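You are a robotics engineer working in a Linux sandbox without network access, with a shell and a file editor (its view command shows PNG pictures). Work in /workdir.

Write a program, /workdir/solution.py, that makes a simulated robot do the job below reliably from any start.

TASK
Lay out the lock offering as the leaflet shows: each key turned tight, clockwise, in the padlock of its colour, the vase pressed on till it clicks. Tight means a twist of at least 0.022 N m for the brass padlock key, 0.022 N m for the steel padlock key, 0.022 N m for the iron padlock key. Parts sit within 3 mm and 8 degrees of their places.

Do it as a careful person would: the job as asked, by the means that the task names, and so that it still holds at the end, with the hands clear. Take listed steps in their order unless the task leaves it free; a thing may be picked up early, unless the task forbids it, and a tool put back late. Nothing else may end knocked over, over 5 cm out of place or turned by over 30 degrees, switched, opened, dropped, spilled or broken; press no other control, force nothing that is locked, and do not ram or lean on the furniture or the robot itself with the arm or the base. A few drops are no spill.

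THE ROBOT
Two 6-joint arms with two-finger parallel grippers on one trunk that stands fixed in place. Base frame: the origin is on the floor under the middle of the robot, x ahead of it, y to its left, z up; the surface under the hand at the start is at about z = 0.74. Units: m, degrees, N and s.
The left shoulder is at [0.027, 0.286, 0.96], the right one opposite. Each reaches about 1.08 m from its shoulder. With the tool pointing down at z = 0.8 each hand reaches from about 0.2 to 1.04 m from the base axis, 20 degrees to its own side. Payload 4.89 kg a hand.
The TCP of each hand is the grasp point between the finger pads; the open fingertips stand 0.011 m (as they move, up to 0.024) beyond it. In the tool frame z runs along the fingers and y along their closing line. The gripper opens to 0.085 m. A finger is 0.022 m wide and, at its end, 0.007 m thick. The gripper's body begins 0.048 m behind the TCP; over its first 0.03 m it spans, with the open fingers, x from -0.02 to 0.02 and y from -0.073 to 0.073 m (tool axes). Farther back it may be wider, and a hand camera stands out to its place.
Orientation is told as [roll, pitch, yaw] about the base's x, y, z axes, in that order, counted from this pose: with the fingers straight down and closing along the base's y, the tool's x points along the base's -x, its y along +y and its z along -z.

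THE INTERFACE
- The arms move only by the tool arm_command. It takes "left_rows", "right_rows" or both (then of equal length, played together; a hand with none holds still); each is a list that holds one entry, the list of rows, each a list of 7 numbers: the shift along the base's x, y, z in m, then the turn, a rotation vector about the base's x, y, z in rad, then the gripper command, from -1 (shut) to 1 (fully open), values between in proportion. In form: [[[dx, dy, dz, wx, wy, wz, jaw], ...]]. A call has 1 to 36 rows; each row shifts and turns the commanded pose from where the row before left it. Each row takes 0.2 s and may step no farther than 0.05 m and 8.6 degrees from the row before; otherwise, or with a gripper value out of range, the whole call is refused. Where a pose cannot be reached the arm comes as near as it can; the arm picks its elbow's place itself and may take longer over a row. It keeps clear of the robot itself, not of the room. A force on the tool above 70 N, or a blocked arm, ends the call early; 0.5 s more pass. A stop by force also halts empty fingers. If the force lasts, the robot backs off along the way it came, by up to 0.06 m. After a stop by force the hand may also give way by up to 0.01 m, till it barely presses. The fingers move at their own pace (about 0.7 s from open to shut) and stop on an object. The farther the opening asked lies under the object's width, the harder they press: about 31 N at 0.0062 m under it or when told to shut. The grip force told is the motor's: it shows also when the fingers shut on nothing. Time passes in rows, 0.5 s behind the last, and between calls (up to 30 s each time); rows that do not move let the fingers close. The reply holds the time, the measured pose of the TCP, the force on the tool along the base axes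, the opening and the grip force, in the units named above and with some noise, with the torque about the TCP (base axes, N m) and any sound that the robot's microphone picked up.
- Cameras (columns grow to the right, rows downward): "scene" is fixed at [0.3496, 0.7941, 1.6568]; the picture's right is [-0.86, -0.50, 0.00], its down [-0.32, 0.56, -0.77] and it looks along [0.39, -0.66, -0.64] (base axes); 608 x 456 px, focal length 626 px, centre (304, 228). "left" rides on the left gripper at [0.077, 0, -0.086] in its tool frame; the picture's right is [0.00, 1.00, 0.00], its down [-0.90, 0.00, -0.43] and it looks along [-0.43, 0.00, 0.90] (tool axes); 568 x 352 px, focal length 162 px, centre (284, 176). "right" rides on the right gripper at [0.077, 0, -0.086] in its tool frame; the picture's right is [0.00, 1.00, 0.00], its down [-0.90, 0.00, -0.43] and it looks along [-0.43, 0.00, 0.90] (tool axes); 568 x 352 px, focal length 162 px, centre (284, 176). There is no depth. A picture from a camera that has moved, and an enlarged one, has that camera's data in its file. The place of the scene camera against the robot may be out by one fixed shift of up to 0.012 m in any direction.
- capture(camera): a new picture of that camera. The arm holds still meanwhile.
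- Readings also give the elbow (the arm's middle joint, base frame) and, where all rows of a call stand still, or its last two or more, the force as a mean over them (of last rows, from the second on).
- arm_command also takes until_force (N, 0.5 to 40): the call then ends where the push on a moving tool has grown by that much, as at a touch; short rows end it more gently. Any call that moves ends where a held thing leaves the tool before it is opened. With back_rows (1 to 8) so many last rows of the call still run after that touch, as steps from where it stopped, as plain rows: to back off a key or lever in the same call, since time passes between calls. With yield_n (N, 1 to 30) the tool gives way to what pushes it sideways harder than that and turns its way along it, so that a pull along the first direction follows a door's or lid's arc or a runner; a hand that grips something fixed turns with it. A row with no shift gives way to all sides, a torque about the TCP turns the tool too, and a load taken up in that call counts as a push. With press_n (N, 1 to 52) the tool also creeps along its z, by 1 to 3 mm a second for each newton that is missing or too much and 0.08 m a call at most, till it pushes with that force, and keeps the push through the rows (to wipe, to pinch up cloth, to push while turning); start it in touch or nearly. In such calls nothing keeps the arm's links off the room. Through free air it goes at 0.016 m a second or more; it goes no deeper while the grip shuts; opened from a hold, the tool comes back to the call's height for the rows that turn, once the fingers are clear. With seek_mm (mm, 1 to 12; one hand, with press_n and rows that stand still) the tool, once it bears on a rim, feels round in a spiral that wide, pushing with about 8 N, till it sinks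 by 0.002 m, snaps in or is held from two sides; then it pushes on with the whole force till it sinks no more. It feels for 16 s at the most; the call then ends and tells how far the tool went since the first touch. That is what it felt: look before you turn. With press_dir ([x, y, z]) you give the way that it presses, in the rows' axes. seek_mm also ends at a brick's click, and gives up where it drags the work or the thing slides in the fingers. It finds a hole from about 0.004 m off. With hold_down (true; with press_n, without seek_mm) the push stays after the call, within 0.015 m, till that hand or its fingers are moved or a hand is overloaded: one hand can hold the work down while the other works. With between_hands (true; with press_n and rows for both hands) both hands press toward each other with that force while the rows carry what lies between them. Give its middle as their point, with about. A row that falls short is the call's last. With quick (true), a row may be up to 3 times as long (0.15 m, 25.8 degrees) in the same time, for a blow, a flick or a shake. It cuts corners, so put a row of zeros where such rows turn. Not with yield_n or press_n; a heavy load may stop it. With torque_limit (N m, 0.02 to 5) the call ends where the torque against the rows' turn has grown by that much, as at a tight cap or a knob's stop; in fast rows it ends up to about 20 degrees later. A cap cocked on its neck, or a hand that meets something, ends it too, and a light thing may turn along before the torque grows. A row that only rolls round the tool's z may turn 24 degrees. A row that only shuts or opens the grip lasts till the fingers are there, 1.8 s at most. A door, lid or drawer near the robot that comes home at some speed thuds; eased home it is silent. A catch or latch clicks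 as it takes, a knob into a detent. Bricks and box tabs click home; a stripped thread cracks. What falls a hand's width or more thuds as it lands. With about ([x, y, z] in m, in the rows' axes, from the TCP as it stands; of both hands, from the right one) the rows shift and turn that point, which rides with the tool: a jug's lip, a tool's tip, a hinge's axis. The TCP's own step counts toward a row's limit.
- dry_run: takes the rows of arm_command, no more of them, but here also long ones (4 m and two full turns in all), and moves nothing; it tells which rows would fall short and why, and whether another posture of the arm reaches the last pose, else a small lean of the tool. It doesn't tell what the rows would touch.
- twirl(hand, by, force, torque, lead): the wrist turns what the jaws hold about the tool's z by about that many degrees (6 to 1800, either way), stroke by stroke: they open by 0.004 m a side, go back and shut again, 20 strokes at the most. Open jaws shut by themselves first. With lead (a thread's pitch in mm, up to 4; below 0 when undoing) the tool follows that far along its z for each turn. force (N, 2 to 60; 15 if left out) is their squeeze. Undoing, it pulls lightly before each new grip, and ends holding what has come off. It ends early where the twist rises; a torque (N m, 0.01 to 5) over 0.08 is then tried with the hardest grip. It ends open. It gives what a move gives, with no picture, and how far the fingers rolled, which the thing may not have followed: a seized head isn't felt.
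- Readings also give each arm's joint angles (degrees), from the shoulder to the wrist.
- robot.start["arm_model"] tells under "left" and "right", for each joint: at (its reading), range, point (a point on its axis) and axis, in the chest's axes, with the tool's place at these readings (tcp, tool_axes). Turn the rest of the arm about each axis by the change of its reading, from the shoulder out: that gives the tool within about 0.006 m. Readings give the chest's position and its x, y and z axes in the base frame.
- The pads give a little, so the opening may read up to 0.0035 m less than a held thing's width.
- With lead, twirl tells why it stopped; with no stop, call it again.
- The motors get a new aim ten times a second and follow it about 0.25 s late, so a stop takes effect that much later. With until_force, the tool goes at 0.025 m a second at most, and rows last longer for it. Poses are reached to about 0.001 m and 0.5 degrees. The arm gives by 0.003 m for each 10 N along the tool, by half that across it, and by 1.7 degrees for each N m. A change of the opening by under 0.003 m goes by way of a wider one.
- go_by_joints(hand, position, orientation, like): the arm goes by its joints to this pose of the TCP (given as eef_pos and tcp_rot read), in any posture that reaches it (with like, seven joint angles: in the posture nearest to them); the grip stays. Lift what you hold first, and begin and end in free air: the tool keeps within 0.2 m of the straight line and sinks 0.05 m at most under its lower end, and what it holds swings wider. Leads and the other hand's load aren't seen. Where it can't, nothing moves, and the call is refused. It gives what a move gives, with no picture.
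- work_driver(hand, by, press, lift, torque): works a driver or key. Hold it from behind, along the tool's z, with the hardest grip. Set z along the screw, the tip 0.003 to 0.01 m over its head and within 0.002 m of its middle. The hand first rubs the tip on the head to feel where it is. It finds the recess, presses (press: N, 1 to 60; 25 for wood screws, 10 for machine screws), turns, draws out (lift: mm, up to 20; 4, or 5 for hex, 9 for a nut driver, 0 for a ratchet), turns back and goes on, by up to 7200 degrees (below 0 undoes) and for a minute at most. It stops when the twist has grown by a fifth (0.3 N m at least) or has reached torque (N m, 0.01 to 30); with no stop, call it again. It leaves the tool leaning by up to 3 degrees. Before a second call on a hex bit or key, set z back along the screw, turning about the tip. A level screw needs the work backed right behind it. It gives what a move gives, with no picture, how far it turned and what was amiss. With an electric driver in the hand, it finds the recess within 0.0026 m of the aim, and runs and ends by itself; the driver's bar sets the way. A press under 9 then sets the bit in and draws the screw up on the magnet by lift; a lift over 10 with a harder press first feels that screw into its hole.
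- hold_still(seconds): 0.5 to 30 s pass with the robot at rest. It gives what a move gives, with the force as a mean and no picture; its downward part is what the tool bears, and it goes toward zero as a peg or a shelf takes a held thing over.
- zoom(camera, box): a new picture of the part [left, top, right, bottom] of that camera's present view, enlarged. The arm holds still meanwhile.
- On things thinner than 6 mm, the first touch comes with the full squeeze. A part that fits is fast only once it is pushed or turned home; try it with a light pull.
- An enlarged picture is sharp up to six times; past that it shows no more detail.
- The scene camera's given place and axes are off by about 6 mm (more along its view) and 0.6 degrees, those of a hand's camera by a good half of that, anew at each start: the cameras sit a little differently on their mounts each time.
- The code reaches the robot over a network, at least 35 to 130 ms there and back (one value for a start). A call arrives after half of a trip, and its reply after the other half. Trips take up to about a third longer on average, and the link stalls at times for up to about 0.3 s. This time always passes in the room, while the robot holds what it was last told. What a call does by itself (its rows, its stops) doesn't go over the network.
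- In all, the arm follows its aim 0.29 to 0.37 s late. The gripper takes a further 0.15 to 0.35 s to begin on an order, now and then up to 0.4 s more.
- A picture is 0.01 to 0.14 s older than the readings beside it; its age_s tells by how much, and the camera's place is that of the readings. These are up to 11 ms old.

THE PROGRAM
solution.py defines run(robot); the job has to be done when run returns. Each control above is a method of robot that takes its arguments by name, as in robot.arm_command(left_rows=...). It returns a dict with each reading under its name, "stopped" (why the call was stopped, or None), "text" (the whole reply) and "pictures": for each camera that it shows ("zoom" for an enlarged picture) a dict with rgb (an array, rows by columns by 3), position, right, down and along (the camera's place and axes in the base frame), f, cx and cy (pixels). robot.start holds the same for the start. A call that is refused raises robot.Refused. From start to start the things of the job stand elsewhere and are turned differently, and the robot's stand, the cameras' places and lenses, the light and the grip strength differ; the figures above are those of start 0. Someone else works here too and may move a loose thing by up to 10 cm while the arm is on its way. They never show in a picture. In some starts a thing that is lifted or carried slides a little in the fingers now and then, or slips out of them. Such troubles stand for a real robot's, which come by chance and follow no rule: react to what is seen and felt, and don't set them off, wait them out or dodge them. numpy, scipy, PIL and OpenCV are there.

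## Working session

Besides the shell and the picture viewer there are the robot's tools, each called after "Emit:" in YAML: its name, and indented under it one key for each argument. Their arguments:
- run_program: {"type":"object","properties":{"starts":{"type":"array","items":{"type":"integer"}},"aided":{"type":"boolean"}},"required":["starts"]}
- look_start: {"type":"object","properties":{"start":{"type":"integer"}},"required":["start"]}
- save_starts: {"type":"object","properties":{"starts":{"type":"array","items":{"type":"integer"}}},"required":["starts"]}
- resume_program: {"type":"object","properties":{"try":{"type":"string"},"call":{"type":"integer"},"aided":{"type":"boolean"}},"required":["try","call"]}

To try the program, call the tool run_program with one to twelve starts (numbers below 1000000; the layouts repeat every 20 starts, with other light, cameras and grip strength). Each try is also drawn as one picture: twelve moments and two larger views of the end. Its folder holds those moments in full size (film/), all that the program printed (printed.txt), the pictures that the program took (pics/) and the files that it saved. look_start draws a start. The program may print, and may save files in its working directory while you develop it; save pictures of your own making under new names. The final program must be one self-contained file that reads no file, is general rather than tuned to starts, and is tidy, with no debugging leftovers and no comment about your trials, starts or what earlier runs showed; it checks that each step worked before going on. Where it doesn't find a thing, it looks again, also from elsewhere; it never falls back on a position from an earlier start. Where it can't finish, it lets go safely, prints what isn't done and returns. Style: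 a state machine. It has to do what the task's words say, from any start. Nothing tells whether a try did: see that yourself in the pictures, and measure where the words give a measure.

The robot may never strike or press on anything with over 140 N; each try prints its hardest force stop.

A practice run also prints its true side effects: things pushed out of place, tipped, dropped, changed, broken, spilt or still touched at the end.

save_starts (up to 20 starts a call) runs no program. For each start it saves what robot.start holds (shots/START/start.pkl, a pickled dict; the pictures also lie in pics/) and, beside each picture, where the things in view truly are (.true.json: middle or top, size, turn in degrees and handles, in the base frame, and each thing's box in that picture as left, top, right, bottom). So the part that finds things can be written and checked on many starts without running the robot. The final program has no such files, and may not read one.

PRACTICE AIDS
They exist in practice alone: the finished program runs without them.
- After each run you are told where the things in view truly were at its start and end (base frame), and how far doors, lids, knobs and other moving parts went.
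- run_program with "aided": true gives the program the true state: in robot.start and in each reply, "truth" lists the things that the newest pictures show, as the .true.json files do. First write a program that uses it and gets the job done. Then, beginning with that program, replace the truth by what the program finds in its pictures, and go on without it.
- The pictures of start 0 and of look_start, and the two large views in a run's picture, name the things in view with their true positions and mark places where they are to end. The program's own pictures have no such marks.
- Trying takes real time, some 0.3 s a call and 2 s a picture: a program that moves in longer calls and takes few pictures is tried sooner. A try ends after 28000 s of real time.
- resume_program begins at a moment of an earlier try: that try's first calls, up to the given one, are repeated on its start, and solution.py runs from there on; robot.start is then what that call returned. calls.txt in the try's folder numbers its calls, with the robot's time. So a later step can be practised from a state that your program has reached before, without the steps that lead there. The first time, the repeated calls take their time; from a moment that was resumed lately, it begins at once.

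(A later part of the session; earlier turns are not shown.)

```bash
cd /workdir; ls; wc -l src/*.py dev/*.py; cat dev/build.sh; cat src/g_job.py
```

```text
dev
pics
runs
shots
solution.py
src
start0
v
   302 src/a_geom.py
   112 src/b_shapes.py
   158 src/c_arm.py
   268 src/d_view.py
   265 src/e_world.py
   268 src/f_plan.py
   621 src/g_job.py
    39 dev/base0.py
    71 dev/base1.py
    41 dev/cal0.py
    66 dev/collect.py
    13 dev/dm.py
    55 dev/ds.py
     5 dev/ed.py
    15 dev/hg.py
  1994 dev/lib.py
     9 dev/loads.py
    41 dev/meas.py
    33 dev/meas2.py
    11 dev/mont.py
    66 dev/opt.py
    20 dev/ortho0.py
   100 dev/spy.py
     9 dev/t1.py
    16 dev/t2.py
     8 dev/t3.py
    11 dev/t4.py
     6 dev/t5.py
    28 dev/t6.py
    11 dev/t7.py
    15 dev/t8.py
    35 dev/t9.py
  4712 total
cd /workdir; cat src/[a-z]_*.py > dev/lib.py; cp dev/lib.py solution.py; [ -n "$1" ] && cat $1 >> solution.py; true
# --------------------------------------------------------------------------- the job

STEPS = [(PADLOCK, METALS), (KEY, METALS), (CUP, FILLS), (VASE, ('',)), (ROSE, ('',))]
STILL_THERE = 0.36      # the share of its edges that shows a body where it was expected
MOST_SETBACKS, MOST_SEARCHES, MOST_STEPS = 6, 3, 400
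KEY_TRAVEL, KEY_TWIST = 180.0, 0.08
PUSHES = {PADLOCK: 4, KEY: 6, CUP: 4, VASE: 15, ROSE: 6}      # newtons that a part is seated with
# Sets of views, each as the hand's yaw from its arm's heading, its lean, and the camera's distance.
TWO_SIDES, OTHER_SIDES = [(-45, 0, 185), (45, 10, 185)], [(-115, 15, 200), (0, 25, 200), (115, 15, 200)]


class State(Enum):
    SURVEY = auto()
    CALIBRATE = auto()
    SEARCH = auto()
    CHOOSE = auto()
    PREPARE = auto()
    PICK = auto()
    BRING = auto()
    PUT = auto()
    VERIFY = auto()
    TIGHTEN = auto()
    STRAIGHTEN = auto()
    RECOVER = auto()
    REVIEW = auto()
    FINISH = auto()
    DONE = auto()


class Setback(Exception):
    """A step did not go as planned."""


def parking(side):
    return shift(450, SIDES[side] * 520, 1030) @ DOWN


def within_reach(side, pose):
    """The pose, drawn back toward the robot as far as the arm needs."""
    while reserve(side, pose) < 8 and pose[0, 3] > 400:
        pose = shift(-10) @ pose
    return pose


class Job:
    """The state machine; each state is the method of its name and returns the next state."""

    def __init__(self, robot):
        self.robot, self.world = robot, World()
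        self.arms = {side: Arm(robot, side) for side in SIDES}
        self.arm = self.arms['left']
        self.part = self.plan = None
        self.grasp = None           # the tool's pose in the frame of the part that it holds
        self.wide_views, self.calibrated = [], False
        self.doubted = []           # bodies to look at again before going on
        self.setbacks, self.searches, self.reviews = Counter(), Counter(), 0

    def run(self):
        state = State.SURVEY
        for step in itertools.count():
            if step == MOST_STEPS:
                state = State.FINISH
            try:
                state = getattr(self, state.name.lower())()
            except (Setback, self.robot.Refused) as trouble:
                name = self.part.name if self.part else 'the search'
                print(f'{name}, {state.name.lower()}: {trouble}')
                self.setbacks[name] += 1
                hopeless = self.setbacks[name] > MOST_SETBACKS + 3
                state = State.DONE if state is State.FINISH else State.FINISH if hopeless else State.RECOVER
            if state is State.DONE:
                return self.report()

    def report(self):
        undone = [f'{colour} {shape.name}'.strip() for shape, colours in STEPS for colour in colours
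                  if not self.is_done(self.world.find(shape, colour))]
        print('Not done: ' + ', '.join(undone) if undone else 'The lock offering is laid out.')

    @staticmethod
    def is_done(part):
        return bool(part and part.base and (part.fast or part.shape not in (KEY, VASE)))

    # ----- moving

    @property
    def load(self):
        """The held part in the tool's frame."""
        return None if self.grasp is None else Body(self.part.shape, inverse(self.grasp))

    @property
    def idle(self):
        return next(arm for arm in self.arms.values() if arm is not self.arm)

    def send_idle(self, target):
        """Move the idle arm, if there is a way; tells whether it is at the target."""
        if gap_between(self.idle.pose, target) > 20:
            self.idle.opening = FULL_OPENING
            self.idle.follow(route(self.world, self.idle, target, FULL_OPENING) or [])
        return gap_between(self.idle.pose, target) < 20

    def park_idle(self):
        if not self.send_idle(parking(self.idle.side)):
            raise Setback('the idle arm is in the way')

    def follow(self, poses, **options):
        """Move the working arm; tells whether a stop that was asked for came."""
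        stopped = self.arm.follow(poses, **options)
        if self.load:
            self.world.move(self.part, self.arm.pose @ self.load.pose)
            if self.arm.width < max(1.5, 0.7 * self.plan.hold.width):
                self.grasp = None
                raise Setback('it slipped out of the fingers')
        if stopped and not options:
            raise Setback(f'the arm stopped ({stopped})')
        return bool(stopped)

    def move(self, pose, step=25.0, **options):
        return self.follow(straight_way(self.arm.side, self.arm.pose, pose, step), **options)

    def settle(self, pose):
        """Go to a pose nearby and trim what the move leaves over."""
        for _ in range(5):
            if (gap_between(self.arm.pose, pose) < 0.45
                    and np.linalg.norm(rotation_between(self.arm.pose, pose)) < 0.6):
                break
            self.move(pose, 12)

    def try_travel(self, target, opening=FULL_OPENING):
        """Go over everything to a target, if there is a way."""
        if gap_between(self.arm.pose, target) > 80:
            self.park_idle()
        if not self.load:
            self.arm.opening = opening
        way = route(self.world, self.arm, target, self.arm.width if self.load else opening,
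                    self.load, [self.part, *self.world.riders(self.part)] if self.load else [])
        if way:
            self.follow(way)
            if gap_between(self.arm.pose, target) > 12:
                raise Setback('the arm fell short')
        return bool(way)

    def travel(self, target, opening=FULL_OPENING):
        if not self.try_travel(target, opening):
            raise Setback('there is no clear way')

    def rise(self):
        """Straight up, gently at first, till the hand and its load are over the loose parts."""
        start = self.arm.pose
        low = lowest(self.arm.side, start[None], self.arm.width, self.load)[0]
        height = self.world.ground(start[:3, 3]) + HOVER - low if self.world.dish else 0
        if height > 5:
            height = max(height, HOVER - 15)
            self.follow([shift(z=z) @ start for z in (2, 5, 10, 16, 24, 36, (36 + height) / 2, height)])

    def let_go(self):
        self.grasp = None
        self.arm.grip(max(self.plan.hold.opening, self.arm.width + 6))
        self.rise()

    # ----- looking

    def arm_for(self, point):
        """The working arm if it reaches a point with ease, else the nearer one."""
        distance = {side: np.linalg.norm((point - SHOULDER * [1, sign, 1])[:2]) for side, sign in SIDES.items()}
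        return self.arm.side if distance[self.arm.side] < 860 else min(distance, key=distance.get)

    def inspect(self, point, span, but=(), wishes=TWO_SIDES, side=None):
        """Close views of a point from several sides."""
        self.arm = self.arms[side or self.arm_for(point)]
        views = []
        for *wish, distance in wishes:
            poses = (pose for farther in (0, 70, 160) for pose in viewpoints(
                self.world, self.arm.side, point, distance + farther, wish, views, but)[:4])
            if any(self.try_travel(pose) for pose in poses):
                views.append(self.arm.look(point, span))
        if not views:
            raise Setback('there is no place to look from')
        return views

    def track(self, body, views, spread=LEVEL, tolerances=COARSE):
        """Refit a body near its last pose; tells whether it is still there."""
        others = self.world.bodies(body)
        fitted = fit(body, views, spread, others, tolerances)
        there = support(fitted, views, others) > STILL_THERE
        if there:
            self.world.move(body, fitted.pose)
        return there

    def look_across(self, point):
        """The idle hand's view of a point under the working hand, in a list that may be empty."""
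        side = self.idle.side
        pose = within_reach(side, shift(point[0] - 40, point[1] + SIDES[side] * 360, self.world.table + 270) @ DOWN)
        if not self.send_idle(pose):
            return []
        view = self.idle.look(point, 90)
        view.screens.append(Body(hand_shape(round(self.arm.width)), self.arm.pose))
        return [view]

    def track_load(self, view, doubtful=False):
        """Find how the part lies in the fingers now. One view does not tell that of the rose,
        whose round head can swivel any way between the pads."""
        part, axes, others = self.part, view.tool[:3, :3], self.world.bodies(self.part)
        swivels = part.shape is ROSE
        expected = Body(part.shape, self.arm.pose @ self.load.pose)
        views = [view] + (self.look_across(expected.middle) if swivels or doubtful else [])
        body = fit(expected, views, (1.0, 0.4, 1.0, 1.5, 4, 1.5), others, axes=axes)
        found, total = evidence(body, views, others)
        if found < 0.6 * total or swivels:
            pinch, angles = carry(expected.pose, self.plan.hold.height * Z), range(-24, 25, 6)
            guesses = [Body(part.shape, shift(z=-drop) @ turn_about(pinch, axes @ (x, y, 0)) @ expected.pose)
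                       for drop, x, y in itertools.product((0, 4, 8), angles if swivels else (0,), angles)]
            guesses.sort(key=lambda guess: -merit(guess, views, others, 1.0))
            slid = max((fit(guess, views, (2, 1, 2, 5, 8, 3), others, COARSE, axes) for guess in guesses[:6]),
                       key=lambda other: merit(other, views, others))
            if merit(slid, views, others) > merit(body, views, others) + 0.05 * total:
                body = slid
        if support(body, views, others) > 0.3:
            part.pose, self.grasp = body.pose, inverse(body.pose) @ self.arm.pose

    def look_wide(self, centre, offsets):
        """A wide view with each hand from each offset ahead of a centre."""
        views = []
        for side in sorted(SIDES, key=lambda side: side != self.arm.side):
            self.arm = self.arms[side]
            for ahead, aside, height in offsets:
                pose = shift(centre[0] + ahead, centre[1] + SIDES[side] * aside, TABLE_LEVEL + height) @ DOWN
                if self.try_travel(within_reach(side, pose)):
                    views.append(self.arm.capture())
        return views

    # ----- finding things

    def survey(self):
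        """Find the board, the leaflet and the dish, and take wide views of the table."""
        world = self.world
        round_ = self.searches['table'] % 3
        self.searches['table'] += 1
        if not world.board:
            world.board = find_board(self.look_wide((610 + 90 * round_, 0), [(0, 200, 310)]), world.table)
        if not world.board:
            raise Setback('the board is not in sight')
        offsets = [[(-125, 230, 310), (140, 230, 310)], [(-220, 120, 230), (10, 330, 230), (200, 330, 290)],
                   [(-230, 330, 280), (-30, 100, 290), (190, 130, 320)]][round_]
        views = self.wide_views = self.look_wide(world.board.pose[:3, 3], offsets)
        world.board.pose = (find_board(views, world.table) or world.board).pose
        world.leaflet = find_leaflet(views, world.board)
        world.wall = Body(WALL, shift(world.board.pose[0, 3] + WALL_BEHIND_BOARD, 0, world.table))
        self.locate_dish()
        return State.SEARCH if self.calibrated else State.CALIBRATE

    def locate_dish(self):
        world = self.world
        if self.calibrated and self.track(world.dish, self.inspect(world.dish.middle, 190, world.bodies())):
            return
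        near = world.dish.pose[:3, 3] if world.dish else world.board.pose[:3, 3] + BOARD_HEIGHT * Z
        view = min(self.wide_views, key=lambda view: np.linalg.norm(view.project(near) - view.size * (0.5, 0.3)))
        dish, score = find_dish(view, near, 140)
        if score < 0.3 - 0.01 * len(world.riders(world.dish)):
            raise Setback('the dish is not in sight')
        if not world.dish:
            world.dish = dish
        elif world.riders(world.dish):
            world.move(world.dish, min((dish.pose @ turn(Z, third) for third in (0, 120, 240)),
                                       key=lambda pose: abs(wrap(yaw_of(pose) - yaw_of(world.dish.pose)))))
        else:
            world.dish.pose = dish.pose

    def calibrate(self):
        """Find how each camera sits on its hand, from views of the empty dish."""
        world = self.world
        wishes = [(0, -20, 330), (-100, 0, 200), (0, 20, 165), (100, 0, 200), (40, 20, 380)]
        for side in sorted(SIDES, key=lambda side: side != self.arm.side):
            views = self.inspect(world.dish.pose[:3, 3] + DISH_FLOOR * Z, 190, [world.dish], wishes, side)
            dish = world.dish
            for tolerances in ((5, 3.5, 2.5, 1.6), COARSE):
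                dish = fit(dish, views, (30, 30, 0.5, 0.05, 0.05, 30), (), tolerances, calibrate=True)
            if support(dish, views) < 0.45:
                self.arm.mount_error = IDENTITY
                raise Setback('the dish does not fit its pictures')
            dish = dish_turn(dish, views[0])
            world.dish.pose = shift(*dish.pose[:2, 3], world.table + BOARD_HEIGHT) @ turn(Z, yaw_of(dish.pose))
        world.board = fit(world.board, self.wide_views, LEVEL, world.bodies(world.board), (3, 2, 1))
        world.leaflet = fit(world.leaflet, self.wide_views, LEVEL, (), (3, 2))
        self.calibrated = True
        return State.SEARCH

    def missing(self):
        return [shape for shape, colours in STEPS if len(self.world.all_of(shape)) < len(colours)]

    def add(self, body, views):
        part = Part(body.shape, body.pose)
        part.note_colour(views, self.world.bodies())
        self.world.parts.append(part)

    def search_rack(self):
        world = self.world
        slots = [Body(KEY, world.board.pose @ slot) for slot in RACK_SLOTS]
        views = self.inspect(slots[1].middle, 140, [world.board])
        self.track(world.board, views)
        for slot in RACK_SLOTS:
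            key = Body(KEY, world.board.pose @ slot)
            if all(gap_between(key.pose, other.pose) > 20 for other in world.all_of(KEY)):
                key = fit(key, views, (8, 8, 0.3, 2, 2, 8), world.bodies(), COARSE)
                if support(key, views, world.bodies()) > 0.45:
< truncated lines 348-357 >
...s = [(score - np.linalg.norm(point - self.arm.pose[:3, 3]) / 3000, point)
                          for view in self.wide_views for score, point in spots(world, view)
                          if all(np.linalg.norm((point - other)[:2]) > 22 for other in tried)]
            if not candidates:
                break
            point = max(candidates, key=lambda candidate: candidate[0])[1]
            views = self.inspect(point, 125)
            body, _ = recognise(world, views, point, self.missing(), 32)
            tried.append(body.middle if body else point)
            if body:
                self.add(body, views)
        return State.CHOOSE

    def verify(self):
        """Look for the part round its last place, twice if need be; if it is gone, search anew."""
        world, part = self.world, self.part
        point = np.r_[part.middle[:2], min(part.middle[2], world.ground(part.middle) + 35)]
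        for wishes in (TWO_SIDES, OTHER_SIDES):
            views = self.inspect(point, 150, [part, *world.riders(part)], wishes)
            if world.dish_distance(point) < DISH_FLOOR_RADIUS and not self.track(world.dish, views):
                continue
            body = self.refind(part, views, point)
            if body:
                world.move(part, body.pose)
                part.note_colour(views, world.bodies(part))
                return self.judge()
        print(f'{part.name}: not where it was')
        world.remove(part)
        return State.SURVEY

    def refind(self, part, views, point):
        """The part as the views show it: at its last pose if that fits well, else anywhere near."""
        world, place = self.world, self.home(part)
        if place and place.base.shape is PADLOCK and self.near(part, place):
            self.track(place.base, views)
        others = world.bodies(part)
        body, score = best_fit([part], views, RESTING, others, tolerances=COARSE)
        seated = place and self.near(body, place) and gap_between(body.pose, part.pose) < 5
        if score < (0.45 if seated else 0.6):
            other, other_score = recognise(world, views, point, [part.shape], 45, [part])
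            if other and other_score > score + 0.05 or score < (0.3 if seated and part.shape is KEY else 0.42):
                return other
        return body if seated else settled(world, body, views, others)

    # ----- deciding

    def home(self, part):
        """The part's place in the offering; None while what it goes on is not there."""
        world = self.world
        if part.shape is KEY:
            place = Place(shift(z=PADLOCK_HEIGHT - KEY_DEPTH), world.find(PADLOCK, part.colour), KEY_DEPTH)
        elif part.shape is ROSE:
            place = Place(shift(z=ROSE_SEAT), world.find(VASE), 23)
        elif part.shape is VASE:
            return Place(shift(z=VASE_SEAT), world.dish, 9.5)
        else:
            return Place(seat_frame(part.colour), world.dish, 7) if part.colour else None
        return place if self.is_done(place.base) else None

    def choose(self):
        """Take up the first thing in the leaflet's order that is not done."""
        world = self.world
        self.part = None
        while self.doubted:
            body = self.doubted.pop()
            if body in world.parts:
                self.part = body
                return State.VERIFY
            if body in (world.dish, world.board):
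                return State.SURVEY
        for shape, colours in STEPS:
            if shape in self.missing() and self.searches[shape.name] < MOST_SEARCHES:
                self.searches[shape.name] += 1
                return State.SURVEY
            world.name_colours(shape, colours)
            waiting = [part for part in world.all_of(shape) if not self.is_done(part)
                       and self.home(part) and self.setbacks[part.name] < MOST_SETBACKS]
            if waiting:
                self.part = min(waiting, key=lambda part: (not part.base, self.setbacks[part.name] // 2))
                return State.TIGHTEN if shape is KEY and self.part.base else State.PREPARE
        return State.REVIEW

    def misfit(self, part):
        """How far a part is from its place: sideways, upward, tilted and turned."""
        offset = inverse(self.home(part).pose) @ part.pose
        turned = wrap(yaw_of(offset), 360 / part.shape.symmetry) if part.shape.symmetry < 24 else 0.0
        mark = ROSE_HEAD * Z if part.shape is ROSE else part.shape.middle
        miss = carry(offset, mark) - mark
        return np.linalg.norm(miss[:2]), miss[2], tilt_of(offset), turned

    @staticmethod
    def near(body, place):
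        return np.linalg.norm((body.middle - carry(place.pose, body.shape.middle))[:2]) < 6

    def judge(self):
        """Decide from the part's measured pose whether it is seated, and what it needs next."""
        part, place = self.part, self.home(self.part)
        if not place:
            return State.CHOOSE
        aside, above, tilt, turned = self.misfit(part)
        loose = part.shape is ROSE
        if aside > 2.6 + 3.4 * loose or abs(above) > 2.2 + 2 * loose or tilt > 5 + 15 * loose or (
                part.shape is PADLOCK and abs(turned) > 20):
            part.base, part.turned, part.fast = None, 0.0, False
            return State.CHOOSE
        part.base = place.base
        if loose or part.shape is KEY:
            part.pose = place.pose @ turn(Z, yaw_of(inverse(place.pose) @ part.pose))
        print(f'{part.name}: {aside:.1f} mm off, {above:.1f} mm up, tilted {tilt:.1f}, turned {turned:.1f}')
        if part.shape is KEY:
            part.turned += wrap(-turned - part.turned, 180)
            part.fast &= part.turned > KEY_TRAVEL - 8
            if part.fast:
                self.part = part.base
                return self.judge()
        if part.shape is PADLOCK and (abs(turned) > 3 or aside > 1.9) and self.setbacks['turning ' + part.name] < 3:
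            self.setbacks['turning ' + part.name] += 1
            return State.STRAIGHTEN
        return State.CHOOSE

    def prepare(self):
        """Plan the way to the part's place, or first to a rest from which that can be reached."""
        world, part = self.world, self.part
        direct = plan_transfer(world, part, [self.home(part)]) if part.shades or part.shape is not CUP else None
        tipped = tilt_of(part.pose) > 45 and part.shape not in (KEY, ROSE)
        self.plan = (plan_rest(world, part) if tipped or not direct else None) or direct
        if not self.plan:
            raise Setback('no grasp on it is clear')
        if self.plan is not direct:
            self.setbacks[part.name] += 0.5
        return State.PICK

    # ----- handling

    def take_hold(self):
        """Come over the part, look at it once more, go down and grip it."""
        part, plan = self.part, self.plan
        planned = part.pose @ plan.grasp
        self.arm = self.arms[plan.side]
        self.travel(shift(z=HOVER) @ planned, plan.hold.opening)
        marker = part.base if part.shape is KEY and part.base else part
        if not self.track(marker, [self.arm.look(marker.middle, 85)]):
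            raise Setback('it is not where it was')
        tool = part.pose @ plan.grasp
        if gap_between(tool, planned) > 5:
            raise Setback('it has moved')
        if self.move(shift(z=30) @ tool, 6, until_force=6):
            raise Setback('something is in the way')
        self.settle(shift(z=30) @ tool)
        if self.move(tool, 3.5, until_force=5):
            raise Setback('the fingers met something')
        self.settle(tool)
        self.arm.grip(0)
        if not max(1.5, plan.hold.width - 4.2) < self.arm.width < plan.hold.width + 3:
            raise Setback(f'the fingers closed to {self.arm.width:.1f} mm')

    def pick(self):
        self.take_hold()
        self.grasp = inverse(self.part.pose) @ self.arm.pose
        self.part.base, self.part.fast = None, False
        self.rise()
        return State.BRING

    def bring(self):
        """Carry the part over its place, and look at both."""
        place = self.plan.place
        for _ in range(3):
            plan = plan_release(self.world, self.part, self.plan, self.grasp, [place])
            if not plan:
                raise Setback('it cannot be put there as it lies in the fingers')
            self.grasp = plan.grasp
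            self.travel(shift(z=HOVER) @ place.pose @ self.grasp)
            self.track_load(self.arm.look(self.part.middle, 80))
            span = 90 if place.base in self.world.parts else 170
            if place.base and not self.track(place.base, [self.arm.look(place.pose[:3, 3], span)]):
                self.doubted.append(place.base)
                raise Setback(f'the {place.base.shape.name} is not where it was')
            if gap_between(self.arm.pose, shift(z=HOVER) @ place.pose @ self.grasp) < 6:
                break
        return State.PUT

    def lower(self, attempt):
        """Line the part up just over its place and let it down; tells how far above it stays."""
        part, place = self.part, self.plan.place
        over = shift(z=place.entry + 4)
        if self.move(over @ place.pose @ self.grasp, 6, until_force=5):
            return np.inf
        view = self.arm.look((part.middle + place.pose[:3, 3]) / 2, 95)
        self.track_load(view, doubtful=attempt > 0)
        if place.base:
            self.track(place.base, [view], (0.3, 0.3, 0.1, 0.1, 0.1, 0.5), FINE)
        seat = place.pose @ self.grasp
        self.settle(over @ seat)
        push = PUSHES[part.shape] if place.base else 3
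        self.move(shift(z=-push / 3 - 1) @ seat, 1.5, until_force=push)
        if attempt > 1 and place.entry and (self.arm.pose - seat)[2, 3] > 2:
            self.follow([], rest=4, press_n=max(push, 6), seek_mm=4, press_dir=[0, 0, -1])
        return (self.arm.pose - seat)[2, 3]

    def put(self):
        part, place = self.part, self.plan.place
        pressing = part.shape is VASE and place.base is self.world.dish
        self.arm.sounds.clear()
        for attempt in range(4):
            above = self.lower(attempt)
            clicked = any('snap' in sound or 'click' in sound for sound in self.arm.sounds)
            if clicked if pressing else above < (8 if part.shape is ROSE or not place.base else 2):
                break
            self.follow([shift(z=z) @ self.arm.pose for z in (2, 5, 9)])
        else:
            raise Setback(f'it stays {above:.1f} mm above its place')
        part.fast = pressing
        self.let_go()
        self.world.move(part, place.pose)
        return State.VERIFY

    def tighten(self):
        """One stroke of the key, clockwise; near the end slowly, till the twist has grown."""
        key = self.part
        self.plan = plan_stroke(self.world, key, max(30.0, KEY_TRAVEL + 18 - key.turned), self.arm.side)
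        if not self.plan:
            raise Setback('no grasp on it is clear')
        self.take_hold()
        self.move(shift(z=-1.2) @ self.arm.pose, 0.6, until_force=3)
        start, swing = self.arm.pose, self.plan.swing
        axle = carry(start @ inverse(self.plan.grasp), (0, 0, BOW_HEIGHT))
        free = float(np.clip(KEY_TRAVEL - 10 - key.turned, 0, swing))
        for first, last, step in ((0, free, 5.0), (free, swing, 0.8)):
            angles = np.linspace(first, last, int(np.ceil((last - first) / step)) + 1)[1:]
            if len(angles) and not key.fast:
                key.fast = self.follow([turn_about(axle, Z, -angle) @ start for angle in angles],
                                       rest=0, torque_limit=KEY_TWIST)
        done = swing / 2 + wrap(-yaw_of(self.arm.pose @ inverse(start)) - swing / 2)
        key.pose, key.turned = turn_about(axle, Z, -done) @ key.pose, key.turned + done
        print(f'{key.name}: turned by {done:.0f} degrees, twist {self.arm.torque[2]:.3f} N m')
        self.setbacks[key.name] += 0.5
        self.let_go()
        return State.VERIFY

    def straighten(self):
        """Set a padlock that its key has dragged round back in line with its seat."""
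        part, place = self.part, self.home(self.part)
        self.plan = plan_transfer(self.world, part, [place])
        if not self.plan:
            return State.CHOOSE
        self.take_hold()
        start, end = self.arm.pose, place.pose @ inverse(part.pose) @ self.arm.pose
        self.follow(straight_way(self.arm.side, start, shift(z=0.5) @ end, 0.5, 1.5))
        self.world.move(part, place.pose)
        self.let_go()
        return State.VERIFY

    def recover(self):
        """After a setback: put down what is held, get clear, and look again."""
        world, part = self.world, self.part
        if self.load:
            self.rise()
            places = free_slots(world, part) if part.shape is KEY else [
                place for spot in free_spots(world, part) for lying in (False, True)
                for place in rest_places(part.shape, spot, lying)[::2]]
            upright = [place for place in places if tilt_of(place.pose) < 1]
            plan = (plan_release(world, part, self.plan, self.grasp, upright)
                    or plan_release(world, part, self.plan, self.grasp, places))
            if plan and self.setbacks[part.name] <= MOST_SETBACKS + 1:
                self.plan = plan
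                return State.BRING
        self.get_clear()
        return State.VERIFY if part else State.SURVEY

    def get_clear(self):
        """Set down what is held where the hand is, open the fingers and rise."""
        if self.load:
            self.move(shift(z=self.world.table - self.arm.pose[2, 3]) @ self.arm.pose, 3, until_force=3)
        if self.arm.opening == 0:
            self.let_go()
        self.rise()

    # ----- ending

    def review(self):
        """Look over the whole dish, and go back to whatever does not seem to be in its place."""
        world = self.world
        self.reviews += 1
        if self.reviews > 3:
            return State.FINISH
        views = self.inspect(world.dish.pose[:3, 3] + 40 * Z, 190, world.bodies(),
                             [(-70, 5, 200), (0, -10, 200), (70, 5, 200)])
        if not self.track(world.dish, views):
            return State.SURVEY
        for part in world.riders(world.dish):
            if part.fast:
                continue
            seen = fit(part, views, STANDING, world.bodies(part), COARSE)
            turned = part.shape.symmetry < 24 and abs(yaw_of(seen.pose @ inverse(part.pose))) > 4
            moved = gap_between(seen.pose, part.pose) > (5 if part.shape is ROSE else 2)
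            if turned or moved or support(seen, views, world.bodies(part)) < STILL_THERE:
                self.doubted.append(part)
        return State.CHOOSE if self.doubted else State.FINISH

    def finish(self):
        self.get_clear()
        self.park_idle()
        self.travel(parking(self.arm.side))
        return State.DONE


def run(robot):
    Job(robot).run()
```

```bash
cd /workdir; sed -n 296,318p src/g_job.py; cat src/c_arm.py; cat src/b_shapes.py
```

```text
        world = self.world
        slots = [Body(KEY, world.board.pose @ slot) for slot in RACK_SLOTS]
        views = self.inspect(slots[1].middle, 140, [world.board])
        self.track(world.board, views)
        for slot in RACK_SLOTS:
            key = Body(KEY, world.board.pose @ slot)
            if all(gap_between(key.pose, other.pose) > 20 for other in world.all_of(KEY)):
                key = fit(key, views, (8, 8, 0.3, 2, 2, 8), world.bodies(), COARSE)
                if support(key, views, world.bodies()) > 0.45:
                    self.add(key, views)

    def search(self):
        """Look closely at each spot that nothing known explains, till all parts are found."""
        world = self.world
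        if KEY in self.missing():
            self.search_rack()
        tried = []
        while self.missing() and len(tried) < 24:
            candidates = [(score - np.linalg.norm(point - self.arm.pose[:3, 3]) / 3000, point)
                          for view in self.wide_views for score, point in spots(world, view)
                          if all(np.linalg.norm((point - other)[:2]) > 22 for other in tried)]
            if not candidates:
                break
# --------------------------------------------------------------------------- the arms

SIDES = {'left': 1, 'right': -1}
DOWN = np.diag([-1.0, 1.0, -1.0, 1.0])
FULL_OPENING = 85.0
SHOULDER = np.array([60.0, 420.0, 960.0])
WRIST_ASIDE, WRIST_LINK, TOOL_LENGTH = 134.0, 100.0, 242.0
STRETCH_LIMIT, ROLL_LIMIT = 811.0, 173.0
CAMERA_MOUNT = shift(77, 0, -86) @ turn(Y, -25.49) @ turn(Z, 90)


def tool_turn(yaw, lean=0.0):
    """The tool pointing down, leaning away from its camera's side, then turned about z."""
    return turn(Z, yaw) @ turn(Y, -lean) @ DOWN


def posture(side, poses):
    """For tool poses: the arm's stretch, its last joint's roll, its heading and its wrist joints."""
    sign = SIDES[side]
    shoulder = SHOULDER * [1, sign, 1]
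    along, behind = poses[..., :3, 2], -poses[..., :3, 0]
    wrist = poses[..., :3, 3] - TOOL_LENGTH * along - shoulder
    radius = np.hypot(wrist[..., 0], wrist[..., 1]).clip(WRIST_ASIDE + 1)
    heading = np.arctan2(wrist[..., 1], wrist[..., 0]) + np.arcsin(sign * WRIST_ASIDE / radius)
    ahead = np.stack([np.cos(heading), np.sin(heading), 0 * heading], -1)
    link = unit(np.cross(along, np.cross(Z, ahead)))
    inner = wrist - WRIST_LINK * link
    stretch = np.hypot(np.sum(inner * ahead, -1), inner[..., 2])
    roll = np.arctan2(-np.sum(np.cross(link, behind) * along, -1), np.sum(link * behind, -1))
    joints = np.stack([wrist, inner, inner + sign * WRIST_ASIDE * np.cross(Z, ahead)], -2)
    return stretch, np.degrees(roll), np.degrees(heading), joints + shoulder


def reserve(side, poses):
    """What is left of the arm's stretch, in millimetres, or of its roll, in degrees."""
    stretch, roll, _, _ = posture(side, poses)
    return np.min([STRETCH_LIMIT - stretch, stretch - 200, ROLL_LIMIT - np.abs(roll)], axis=0)


def fingertip(opening):
    """How far the fingertips stand beyond the TCP."""
    return 24.3 - 57 + np.sqrt(57 ** 2 - (opening / 2 - 5) ** 2)


@lru_cache(maxsize=None)
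def hand_shape(opening):
    """The parts of the gripper that its own camera may look at."""
    half, tip = opening / 2, fingertip(opening)
    boxes = [(11.5, half, half + 7.5, tip - 38, tip + 0.5), (9, half + 7, half + 14, tip - 45, tip - 6),
             (19, half - 2, half + 34, tip - 60, tip - 36), (21, 0, 75, -100, -50)]
    return Shape('hand', [Block((-x, min(s * a, s * b), back), (x, max(s * a, s * b), front))
                          for x, a, b, back, front in boxes for s in (-1, 1)])


@lru_cache(maxsize=None)
def hand_balls(opening):
    """The gripper as balls (x, y, z, radius) in the tool frame, with room to spare far back."""
    half, tip = opening / 2, fingertip(opening)
    balls = []
    for s in (-1, 1):
        for x in (-11, -5.5, 0, 5.5, 11):
            balls += [(x, s * (half + y), tip, 0) for y in (0, 3.5, 7)]
        for x, back in itertools.product((-7.5, 0, 7.5), (4, 10, 16, 22, 28, 34)):
            balls.append((x, s * (half + 3.5), tip - back, 3.7))
        for x, back in itertools.product((-4, 4), (11, 18, 25, 32, 39)):
            balls.append((x, s * (half + 9.5), tip - back, 4.5))
        for x, y in itertools.product((-10, 0, 10), (7, 15, 24)):
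            balls.append((x, s * (half + y), tip - 49, 10))
        for x, y in itertools.product((-10, 10), (0, 10, 20, 30)):
            balls.append((x, s * max(0, half + 22 - 1.6 * y), -68, 16))
        balls += [(0, s * 52, -85, 24), (-42, s * 14, -96, 19), (-42, s * 14, -112, 19)]
    balls += [(0, 0, z, 44) for z in (-105, -135, -165)]
    balls += [(85, 0, -100, 27), (62, 0, -118, 16), (0, 0, -200, 55)]
    return np.array(balls, float)


def split_turn(pose):
    """A tool orientation as the tilt that follows a yaw."""
    axis = np.cross(-Z, pose[:3, 2])
    tilt = unit(axis) * angle_between(-Z, pose[:3, 2])
    return tilt, yaw_of(turn(-tilt) @ pose @ DOWN)


def straight_way(side, start, end, step, twist=8.0):
    """Poses on the straight way, turning the way round that the last joint allows."""
    (tilt0, yaw0), (tilt1, yaw1) = split_turn(start), split_turn(end)
    _, roll, heading, _ = posture(side, np.array([start, end]))
    swing = roll[1] + heading[1] - roll[0] - heading[0]
    swing += wrap(yaw1 - yaw0 - swing)
    count = max(1, int(np.ceil(max(gap_between(start, end) / step,
                                   np.hypot(swing, np.linalg.norm(tilt1 - tilt0)) / twist))))
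    return [shift(*start[:3, 3] + s * (end - start)[:3, 3]) @ turn(tilt0 + s * (tilt1 - tilt0))
            @ turn(Z, yaw0 + s * swing) @ DOWN for s in np.arange(1, count + 1) / count]


def camera_pose(picture):
    pose = shift(*1000 * np.asarray(picture['position'], float))
    axes = np.array([picture['right'], picture['down'], picture['along']], float).T
    pose[:3, :3] = Rotation.from_matrix(axes).as_matrix()
    return pose


class Arm:
    """One arm with its gripper and its camera."""

    def __init__(self, robot, side):
        self.robot, self.side = robot, side
        self.sounds = []
        self.read(robot.start)
        self.opening = FULL_OPENING
        self.mount_error = IDENTITY
        picture = robot.start['pictures'][side]
        self.focal, self.size = picture['f'], np.array(picture['rgb'].shape[1::-1])
        self.picture_offset = (camera_pose(picture) - self.pose @ CAMERA_MOUNT)[:3, 3]

    def read(self, reply):
        self.pose = shift(*1000 * np.array(reply[self.side + '_eef_pos']))
        self.pose[:3, :3] = Rotation.from_euler(
            'xyz', reply[self.side + '_tcp_rot'], degrees=True).as_matrix() @ DOWN[:3, :3]
        self.width = 1000 * reply[self.side + '_grip_width']
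        self.torque = np.array(reply[self.side + '_torque'])
        if reply.get('heard'):
            self.sounds.append(str(reply['heard']))

    def follow(self, poses, rest=2, **options):
        """Run through the poses; returns why the arm stopped early, or None."""
        jaw = float(np.clip(2 * self.opening / FULL_OPENING - 1, -1, 1))
        rows = [[*(b - a)[:3, 3] / 1000, *np.radians(rotation_between(a, b)), jaw]
                for a, b in zip([self.pose, *poses], poses)] + [[0] * 6 + [jaw]] * rest
        for first in range(0, len(rows), 36):
            batch = [np.array(rows[first:first + 36], float).tolist()]
            reply = self.robot.arm_command(**{self.side + '_rows': batch}, **options)
            self.read(reply)
            if reply['stopped']:
                return reply['stopped']
        return None

    def grip(self, opening):
        self.opening = opening
        self.follow([], rest=1)

    def look(self, point, span):
        """An enlarged view of the field, span high, round a point."""
        seen = carry(inverse(self.pose @ CAMERA_MOUNT @ self.mount_error), point)
        middle = self.size / 2 + self.focal * seen[:2] / seen[2]
        half = self.focal * span * np.linalg.norm(seen) / seen[2] ** 2 / 2
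        half = np.clip(half / self.size[1], 1 / 12, 1 / 2) * self.size
        middle = np.clip(middle, half, self.size - half)
        box = [int(round(edge)) for edge in np.r_[middle - half, middle + half]]
        return self.view_of(self.robot.zoom(camera=self.side, box=box)['pictures']['zoom'])

    def capture(self):
        return self.view_of(self.robot.capture(camera=self.side)['pictures'][self.side])

    def view_of(self, picture):
        return View(picture, shift(*-self.picture_offset) @ camera_pose(picture), self)


# --------------------------------------------------------------------------- the things

TABLE_LEVEL, WALL_BEHIND_BOARD = 740.0, 385.0
BOARD_HALF, BOARD_HEIGHT = np.array([128.0, 268.0]), 9.0
DISH_FLOOR, DISH_FLOOR_RADIUS, DISH_RADIUS = 18.2, 85.5, 112.5
PADLOCK_HEIGHT, KEY_DEPTH, BOW_HEIGHT = 18.0, 12.3, 34.0
VASE_SEAT, ROSE_SEAT, ROSE_HEAD = 22.2, 18.7, 43.0
RACK_SLOTS = [shift(92, -195 + 45 * slot, BOARD_HEIGHT + 3) @ turn(Z, 90) for slot in (-1, 0, 1)]

METALS = ('brass', 'steel', 'iron')
FILLS = ('kumkum', 'turmeric', 'rice')
# The leaflet's plan of the dish: each seat's distance from the middle and its bearing.
SEATS = {'brass': (47, 0), 'steel': (47, 120), 'iron': (47, 240),
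         'kumkum': (63, 60), 'turmeric': (63, 300), 'rice': (63, 180)}


def seat_frame(colour):
    distance, bearing = SEATS[colour]
    return turn(Z, bearing) @ shift(distance, 0, DISH_FLOOR)


def patch_of(radii, height, frame=IDENTITY):
    return carry(frame, np.vstack([ring(radius, height)[:-1] for radius in radii]))


def dish_shape():
    bowl = [(0, 0, 0), (70, 0, 0), (70, 14, 0), (88, 14, 0), (DISH_RADIUS, 38.5, 0),
            (DISH_RADIUS, 40, 0), (110.5, 41, 0), (108, 40, 0), (DISH_FLOOR_RADIUS, DISH_FLOOR, 0.5),
            (0, DISH_FLOOR, 0)]
    boss = [(0, 0, 0), (11.1, 0, 0), (11.1, 3.8, 1), (4, 3.8, 0), (4, 12, 0), (3, 13, 0), (0, 13, 0)]
    peg = [(0, 0, 0), (3.7, 0, 0), (3.7, 11.5, 0), (2.2, 13, 0), (0, 13, 0)]
    solids, marks = [Lathe(bowl, limb=0.5, spacing=5), Lathe(boss, shift(z=DISH_FLOOR))], []
    for colour in SEATS:
        frame = seat_frame(colour)
        disc, inner, outer, top = (14.9, 21.6, 23.4, 4.8) if colour in METALS else (8.9, 14.5, 16.5, 5.8)
        solids.append(Lathe([(inner - 1, 0, 0), (outer, 0, 0), (outer, top, 0.4), (inner, top, 0.4),
                             (inner - 1, 0, 0)], frame, limb=0))
        marks.append(carry_edges(frame, circle_edges(disc, 0, 2.0)))
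        if colour in METALS:
            solids.append(Lathe(peg, frame @ shift(26.5), limb=0.5))
    return Shape('dish', solids, marks)


def board_shape():
    felt = Block((*-BOARD_HALF, 0), (*BOARD_HALF, BOARD_HEIGHT), (1, 0, 0), spacing=8)
    rack = Block((78, -261, BOARD_HEIGHT), (106, -129, 25.3), (1, 0.5, 0.5), spacing=3)
    stand = Lathe([(0, 0, 0), (15, 0, 0.6), (15, 19.6, 1), (4, 19.6, 1), (3, 5, 0), (0, 5, 0)],
                  shift(-85, -232, BOARD_HEIGHT))
    return Shape('board', [felt, rack, stand])


def padlock_shapes():
    """The padlock, its round body alone, and its keyhole alone."""
    top = PADLOCK_HEIGHT
    body = Lathe([(0, 0, 0), (18.7, 0, 0), (20, 1.3, 0), (20, top - 1.2, 1), (18.8, top, 0.4),
                  (0, top, 0)])
    shackle = Hoop(-13.0, 9.9, 2.8, shift(25.1, 0, 9.6), 0.8)
    hole = circle_edges(4.2, top, 1.0, 1.2)
    marks = [hole[np.abs(hole[:, 1]) > 3]]
    for a, b in itertools.product((-1, 1), repeat=2):
        marks.append(line_edges((3.5 * a, 2.6 * b, top), (8.3 * a, 2.6 * b, top), 0.8, 1.2))
        marks.append(line_edges((8.6 * a, 0, top), (8.6 * a, 2.4 * b, top), 0.8, 1.2))
    patch = patch_of((11.5, 16), top)
    return (Shape('padlock', [body, shackle], marks, patch, rests=(0, 20, 90)),
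            Shape('padlock', [body], [hole], symmetry=24),
            Shape('keyhole', [Block((-9, -9, 0), (9, 9, top))], marks))


def key_shape():
    face = shift(z=BOW_HEIGHT) @ turn(X, 90)
    bow = Lathe([(0, -1.9, 0), (12.25, -1.9, 1), (12.25, 1.9, 1), (0, 1.9, 0)], face)
    shaft = Lathe([(0, 0, 0), (1.8, 0, 0), (2.7, 1, 0), (2.7, 14.6, 0), (4, 15.3, 0), (4, 16.5, 0),
                   (2.7, 17.2, 0), (2.7, 23, 0), (0, 23, 0)], spacing=1.2)
    bit = Block((-7.2, -1, 1), (7.2, 1, 6), (0.6, 0.6, 0.6), spacing=1.2)
    marks = [carry_edges(face, circle_edges(3.55, side, 1.0, centre=(0, 5.5))) for side in (-1.9, 1.9)]
    rim = patch_of((12.3,), 0, face)
    patch = np.vstack([rim[rim[:, 2] > BOW_HEIGHT], patch_of((7,), 2, face), patch_of((7,), -2, face)])
    return Shape('key', [bow, shaft, bit], marks, patch, symmetry=2, rests=(90,))


def rose_tints(rgb):
    """A picture in which only the pink head, made whole, and the green stem stand out."""
    red, green, blue = np.moveaxis(cv2.GaussianBlur(rgb, (0, 0), 1.0), -1, 0)
    light = red + green + blue + 15
    pink = ((np.minimum(red, blue) - green) / light > 0.035).astype(np.uint8)
    pink = cv2.morphologyEx(pink, cv2.MORPH_OPEN, np.ones((3, 3)))
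    outlines, _ = cv2.findContours(cv2.morphologyEx(pink, cv2.MORPH_CLOSE, np.ones((7, 7))),
                                   cv2.RETR_EXTERNAL, cv2.CHAIN_APPROX_SIMPLE)
    head = cv2.GaussianBlur(cv2.drawContours(0 * light, outlines, -1, 1, cv2.FILLED), (0, 0), 1.5)
    stem = np.clip((green - np.maximum(red, blue)) / light / 0.06 + 0.4, 0, 1) * (1 - head)
    return 60 * np.dstack([head, stem, stem])


DISH, BOARD, KEY = dish_shape(), board_shape(), key_shape()
PADLOCK, PADLOCK_BODY, KEYHOLE = padlock_shapes()
CUP = Shape('cup', [Lathe([(0, 0, 0), (11.9, 0, 0), (13, 1.1, 0), (13, 19.5, 0), (15.05, 24, 1),
                           (13.5, 24, 1), (7.5, 26.2, 0), (0, 27, 0)])],
            patch=patch_of((3, 6.5, 10), 26.8), symmetry=24, rests=(0, 85, 180))
VASE = Shape('vase', [Lathe([(0, 0, 0), (11, 0, 0.6), (11, 9.7, 1), (8, 12.6, 0.3), (10.1, 18, 0),
                             (10.8, 23, 0), (9.1, 29, 0), (7.1, 33.5, 0), (7.1, 37, 0), (9.55, 41, 1.5),
                             (5.7, 41, 1), (3.15, 38.3, 1), (3.15, 19, 0), (0, 19, 0)])],
             patch=patch_of((7.6,), 41), symmetry=24, rests=(0, 91, 180))
ROSE = Shape('rose', [Lathe([(0, 0, 0), (1.5, 0, 0), (2.5, 1.2, 0), (2.5, 24, 0), (5, 29, 0), (0, 29, 0)],
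                            limb=2.0, spacing=1.2),
                      Lathe([(0, 28, 0), (5, 29.5, 0), (13.4, 32, 0), (16.7, 40, 0), (18.8, 46.4, 0),
                             (14, 52, 0), (0, 53, 0)], limb=0.5)],
             symmetry=24, rests=(0, 65, 90, 135, 180), tints=rose_tints)
LEAFLET = Shape('leaflet', [Block((0, -210, 0), (3, 210, 308), (1, 1, 1), turn(Y, 31), spacing=8),
                            Block((5, -210, 0), (193, 210, 3)), Block((150, -210, 0), (193, 210, 240))])
WALL = Shape('wall', [Block((0, -2000, 0), (500, 2000, 2000))])
```

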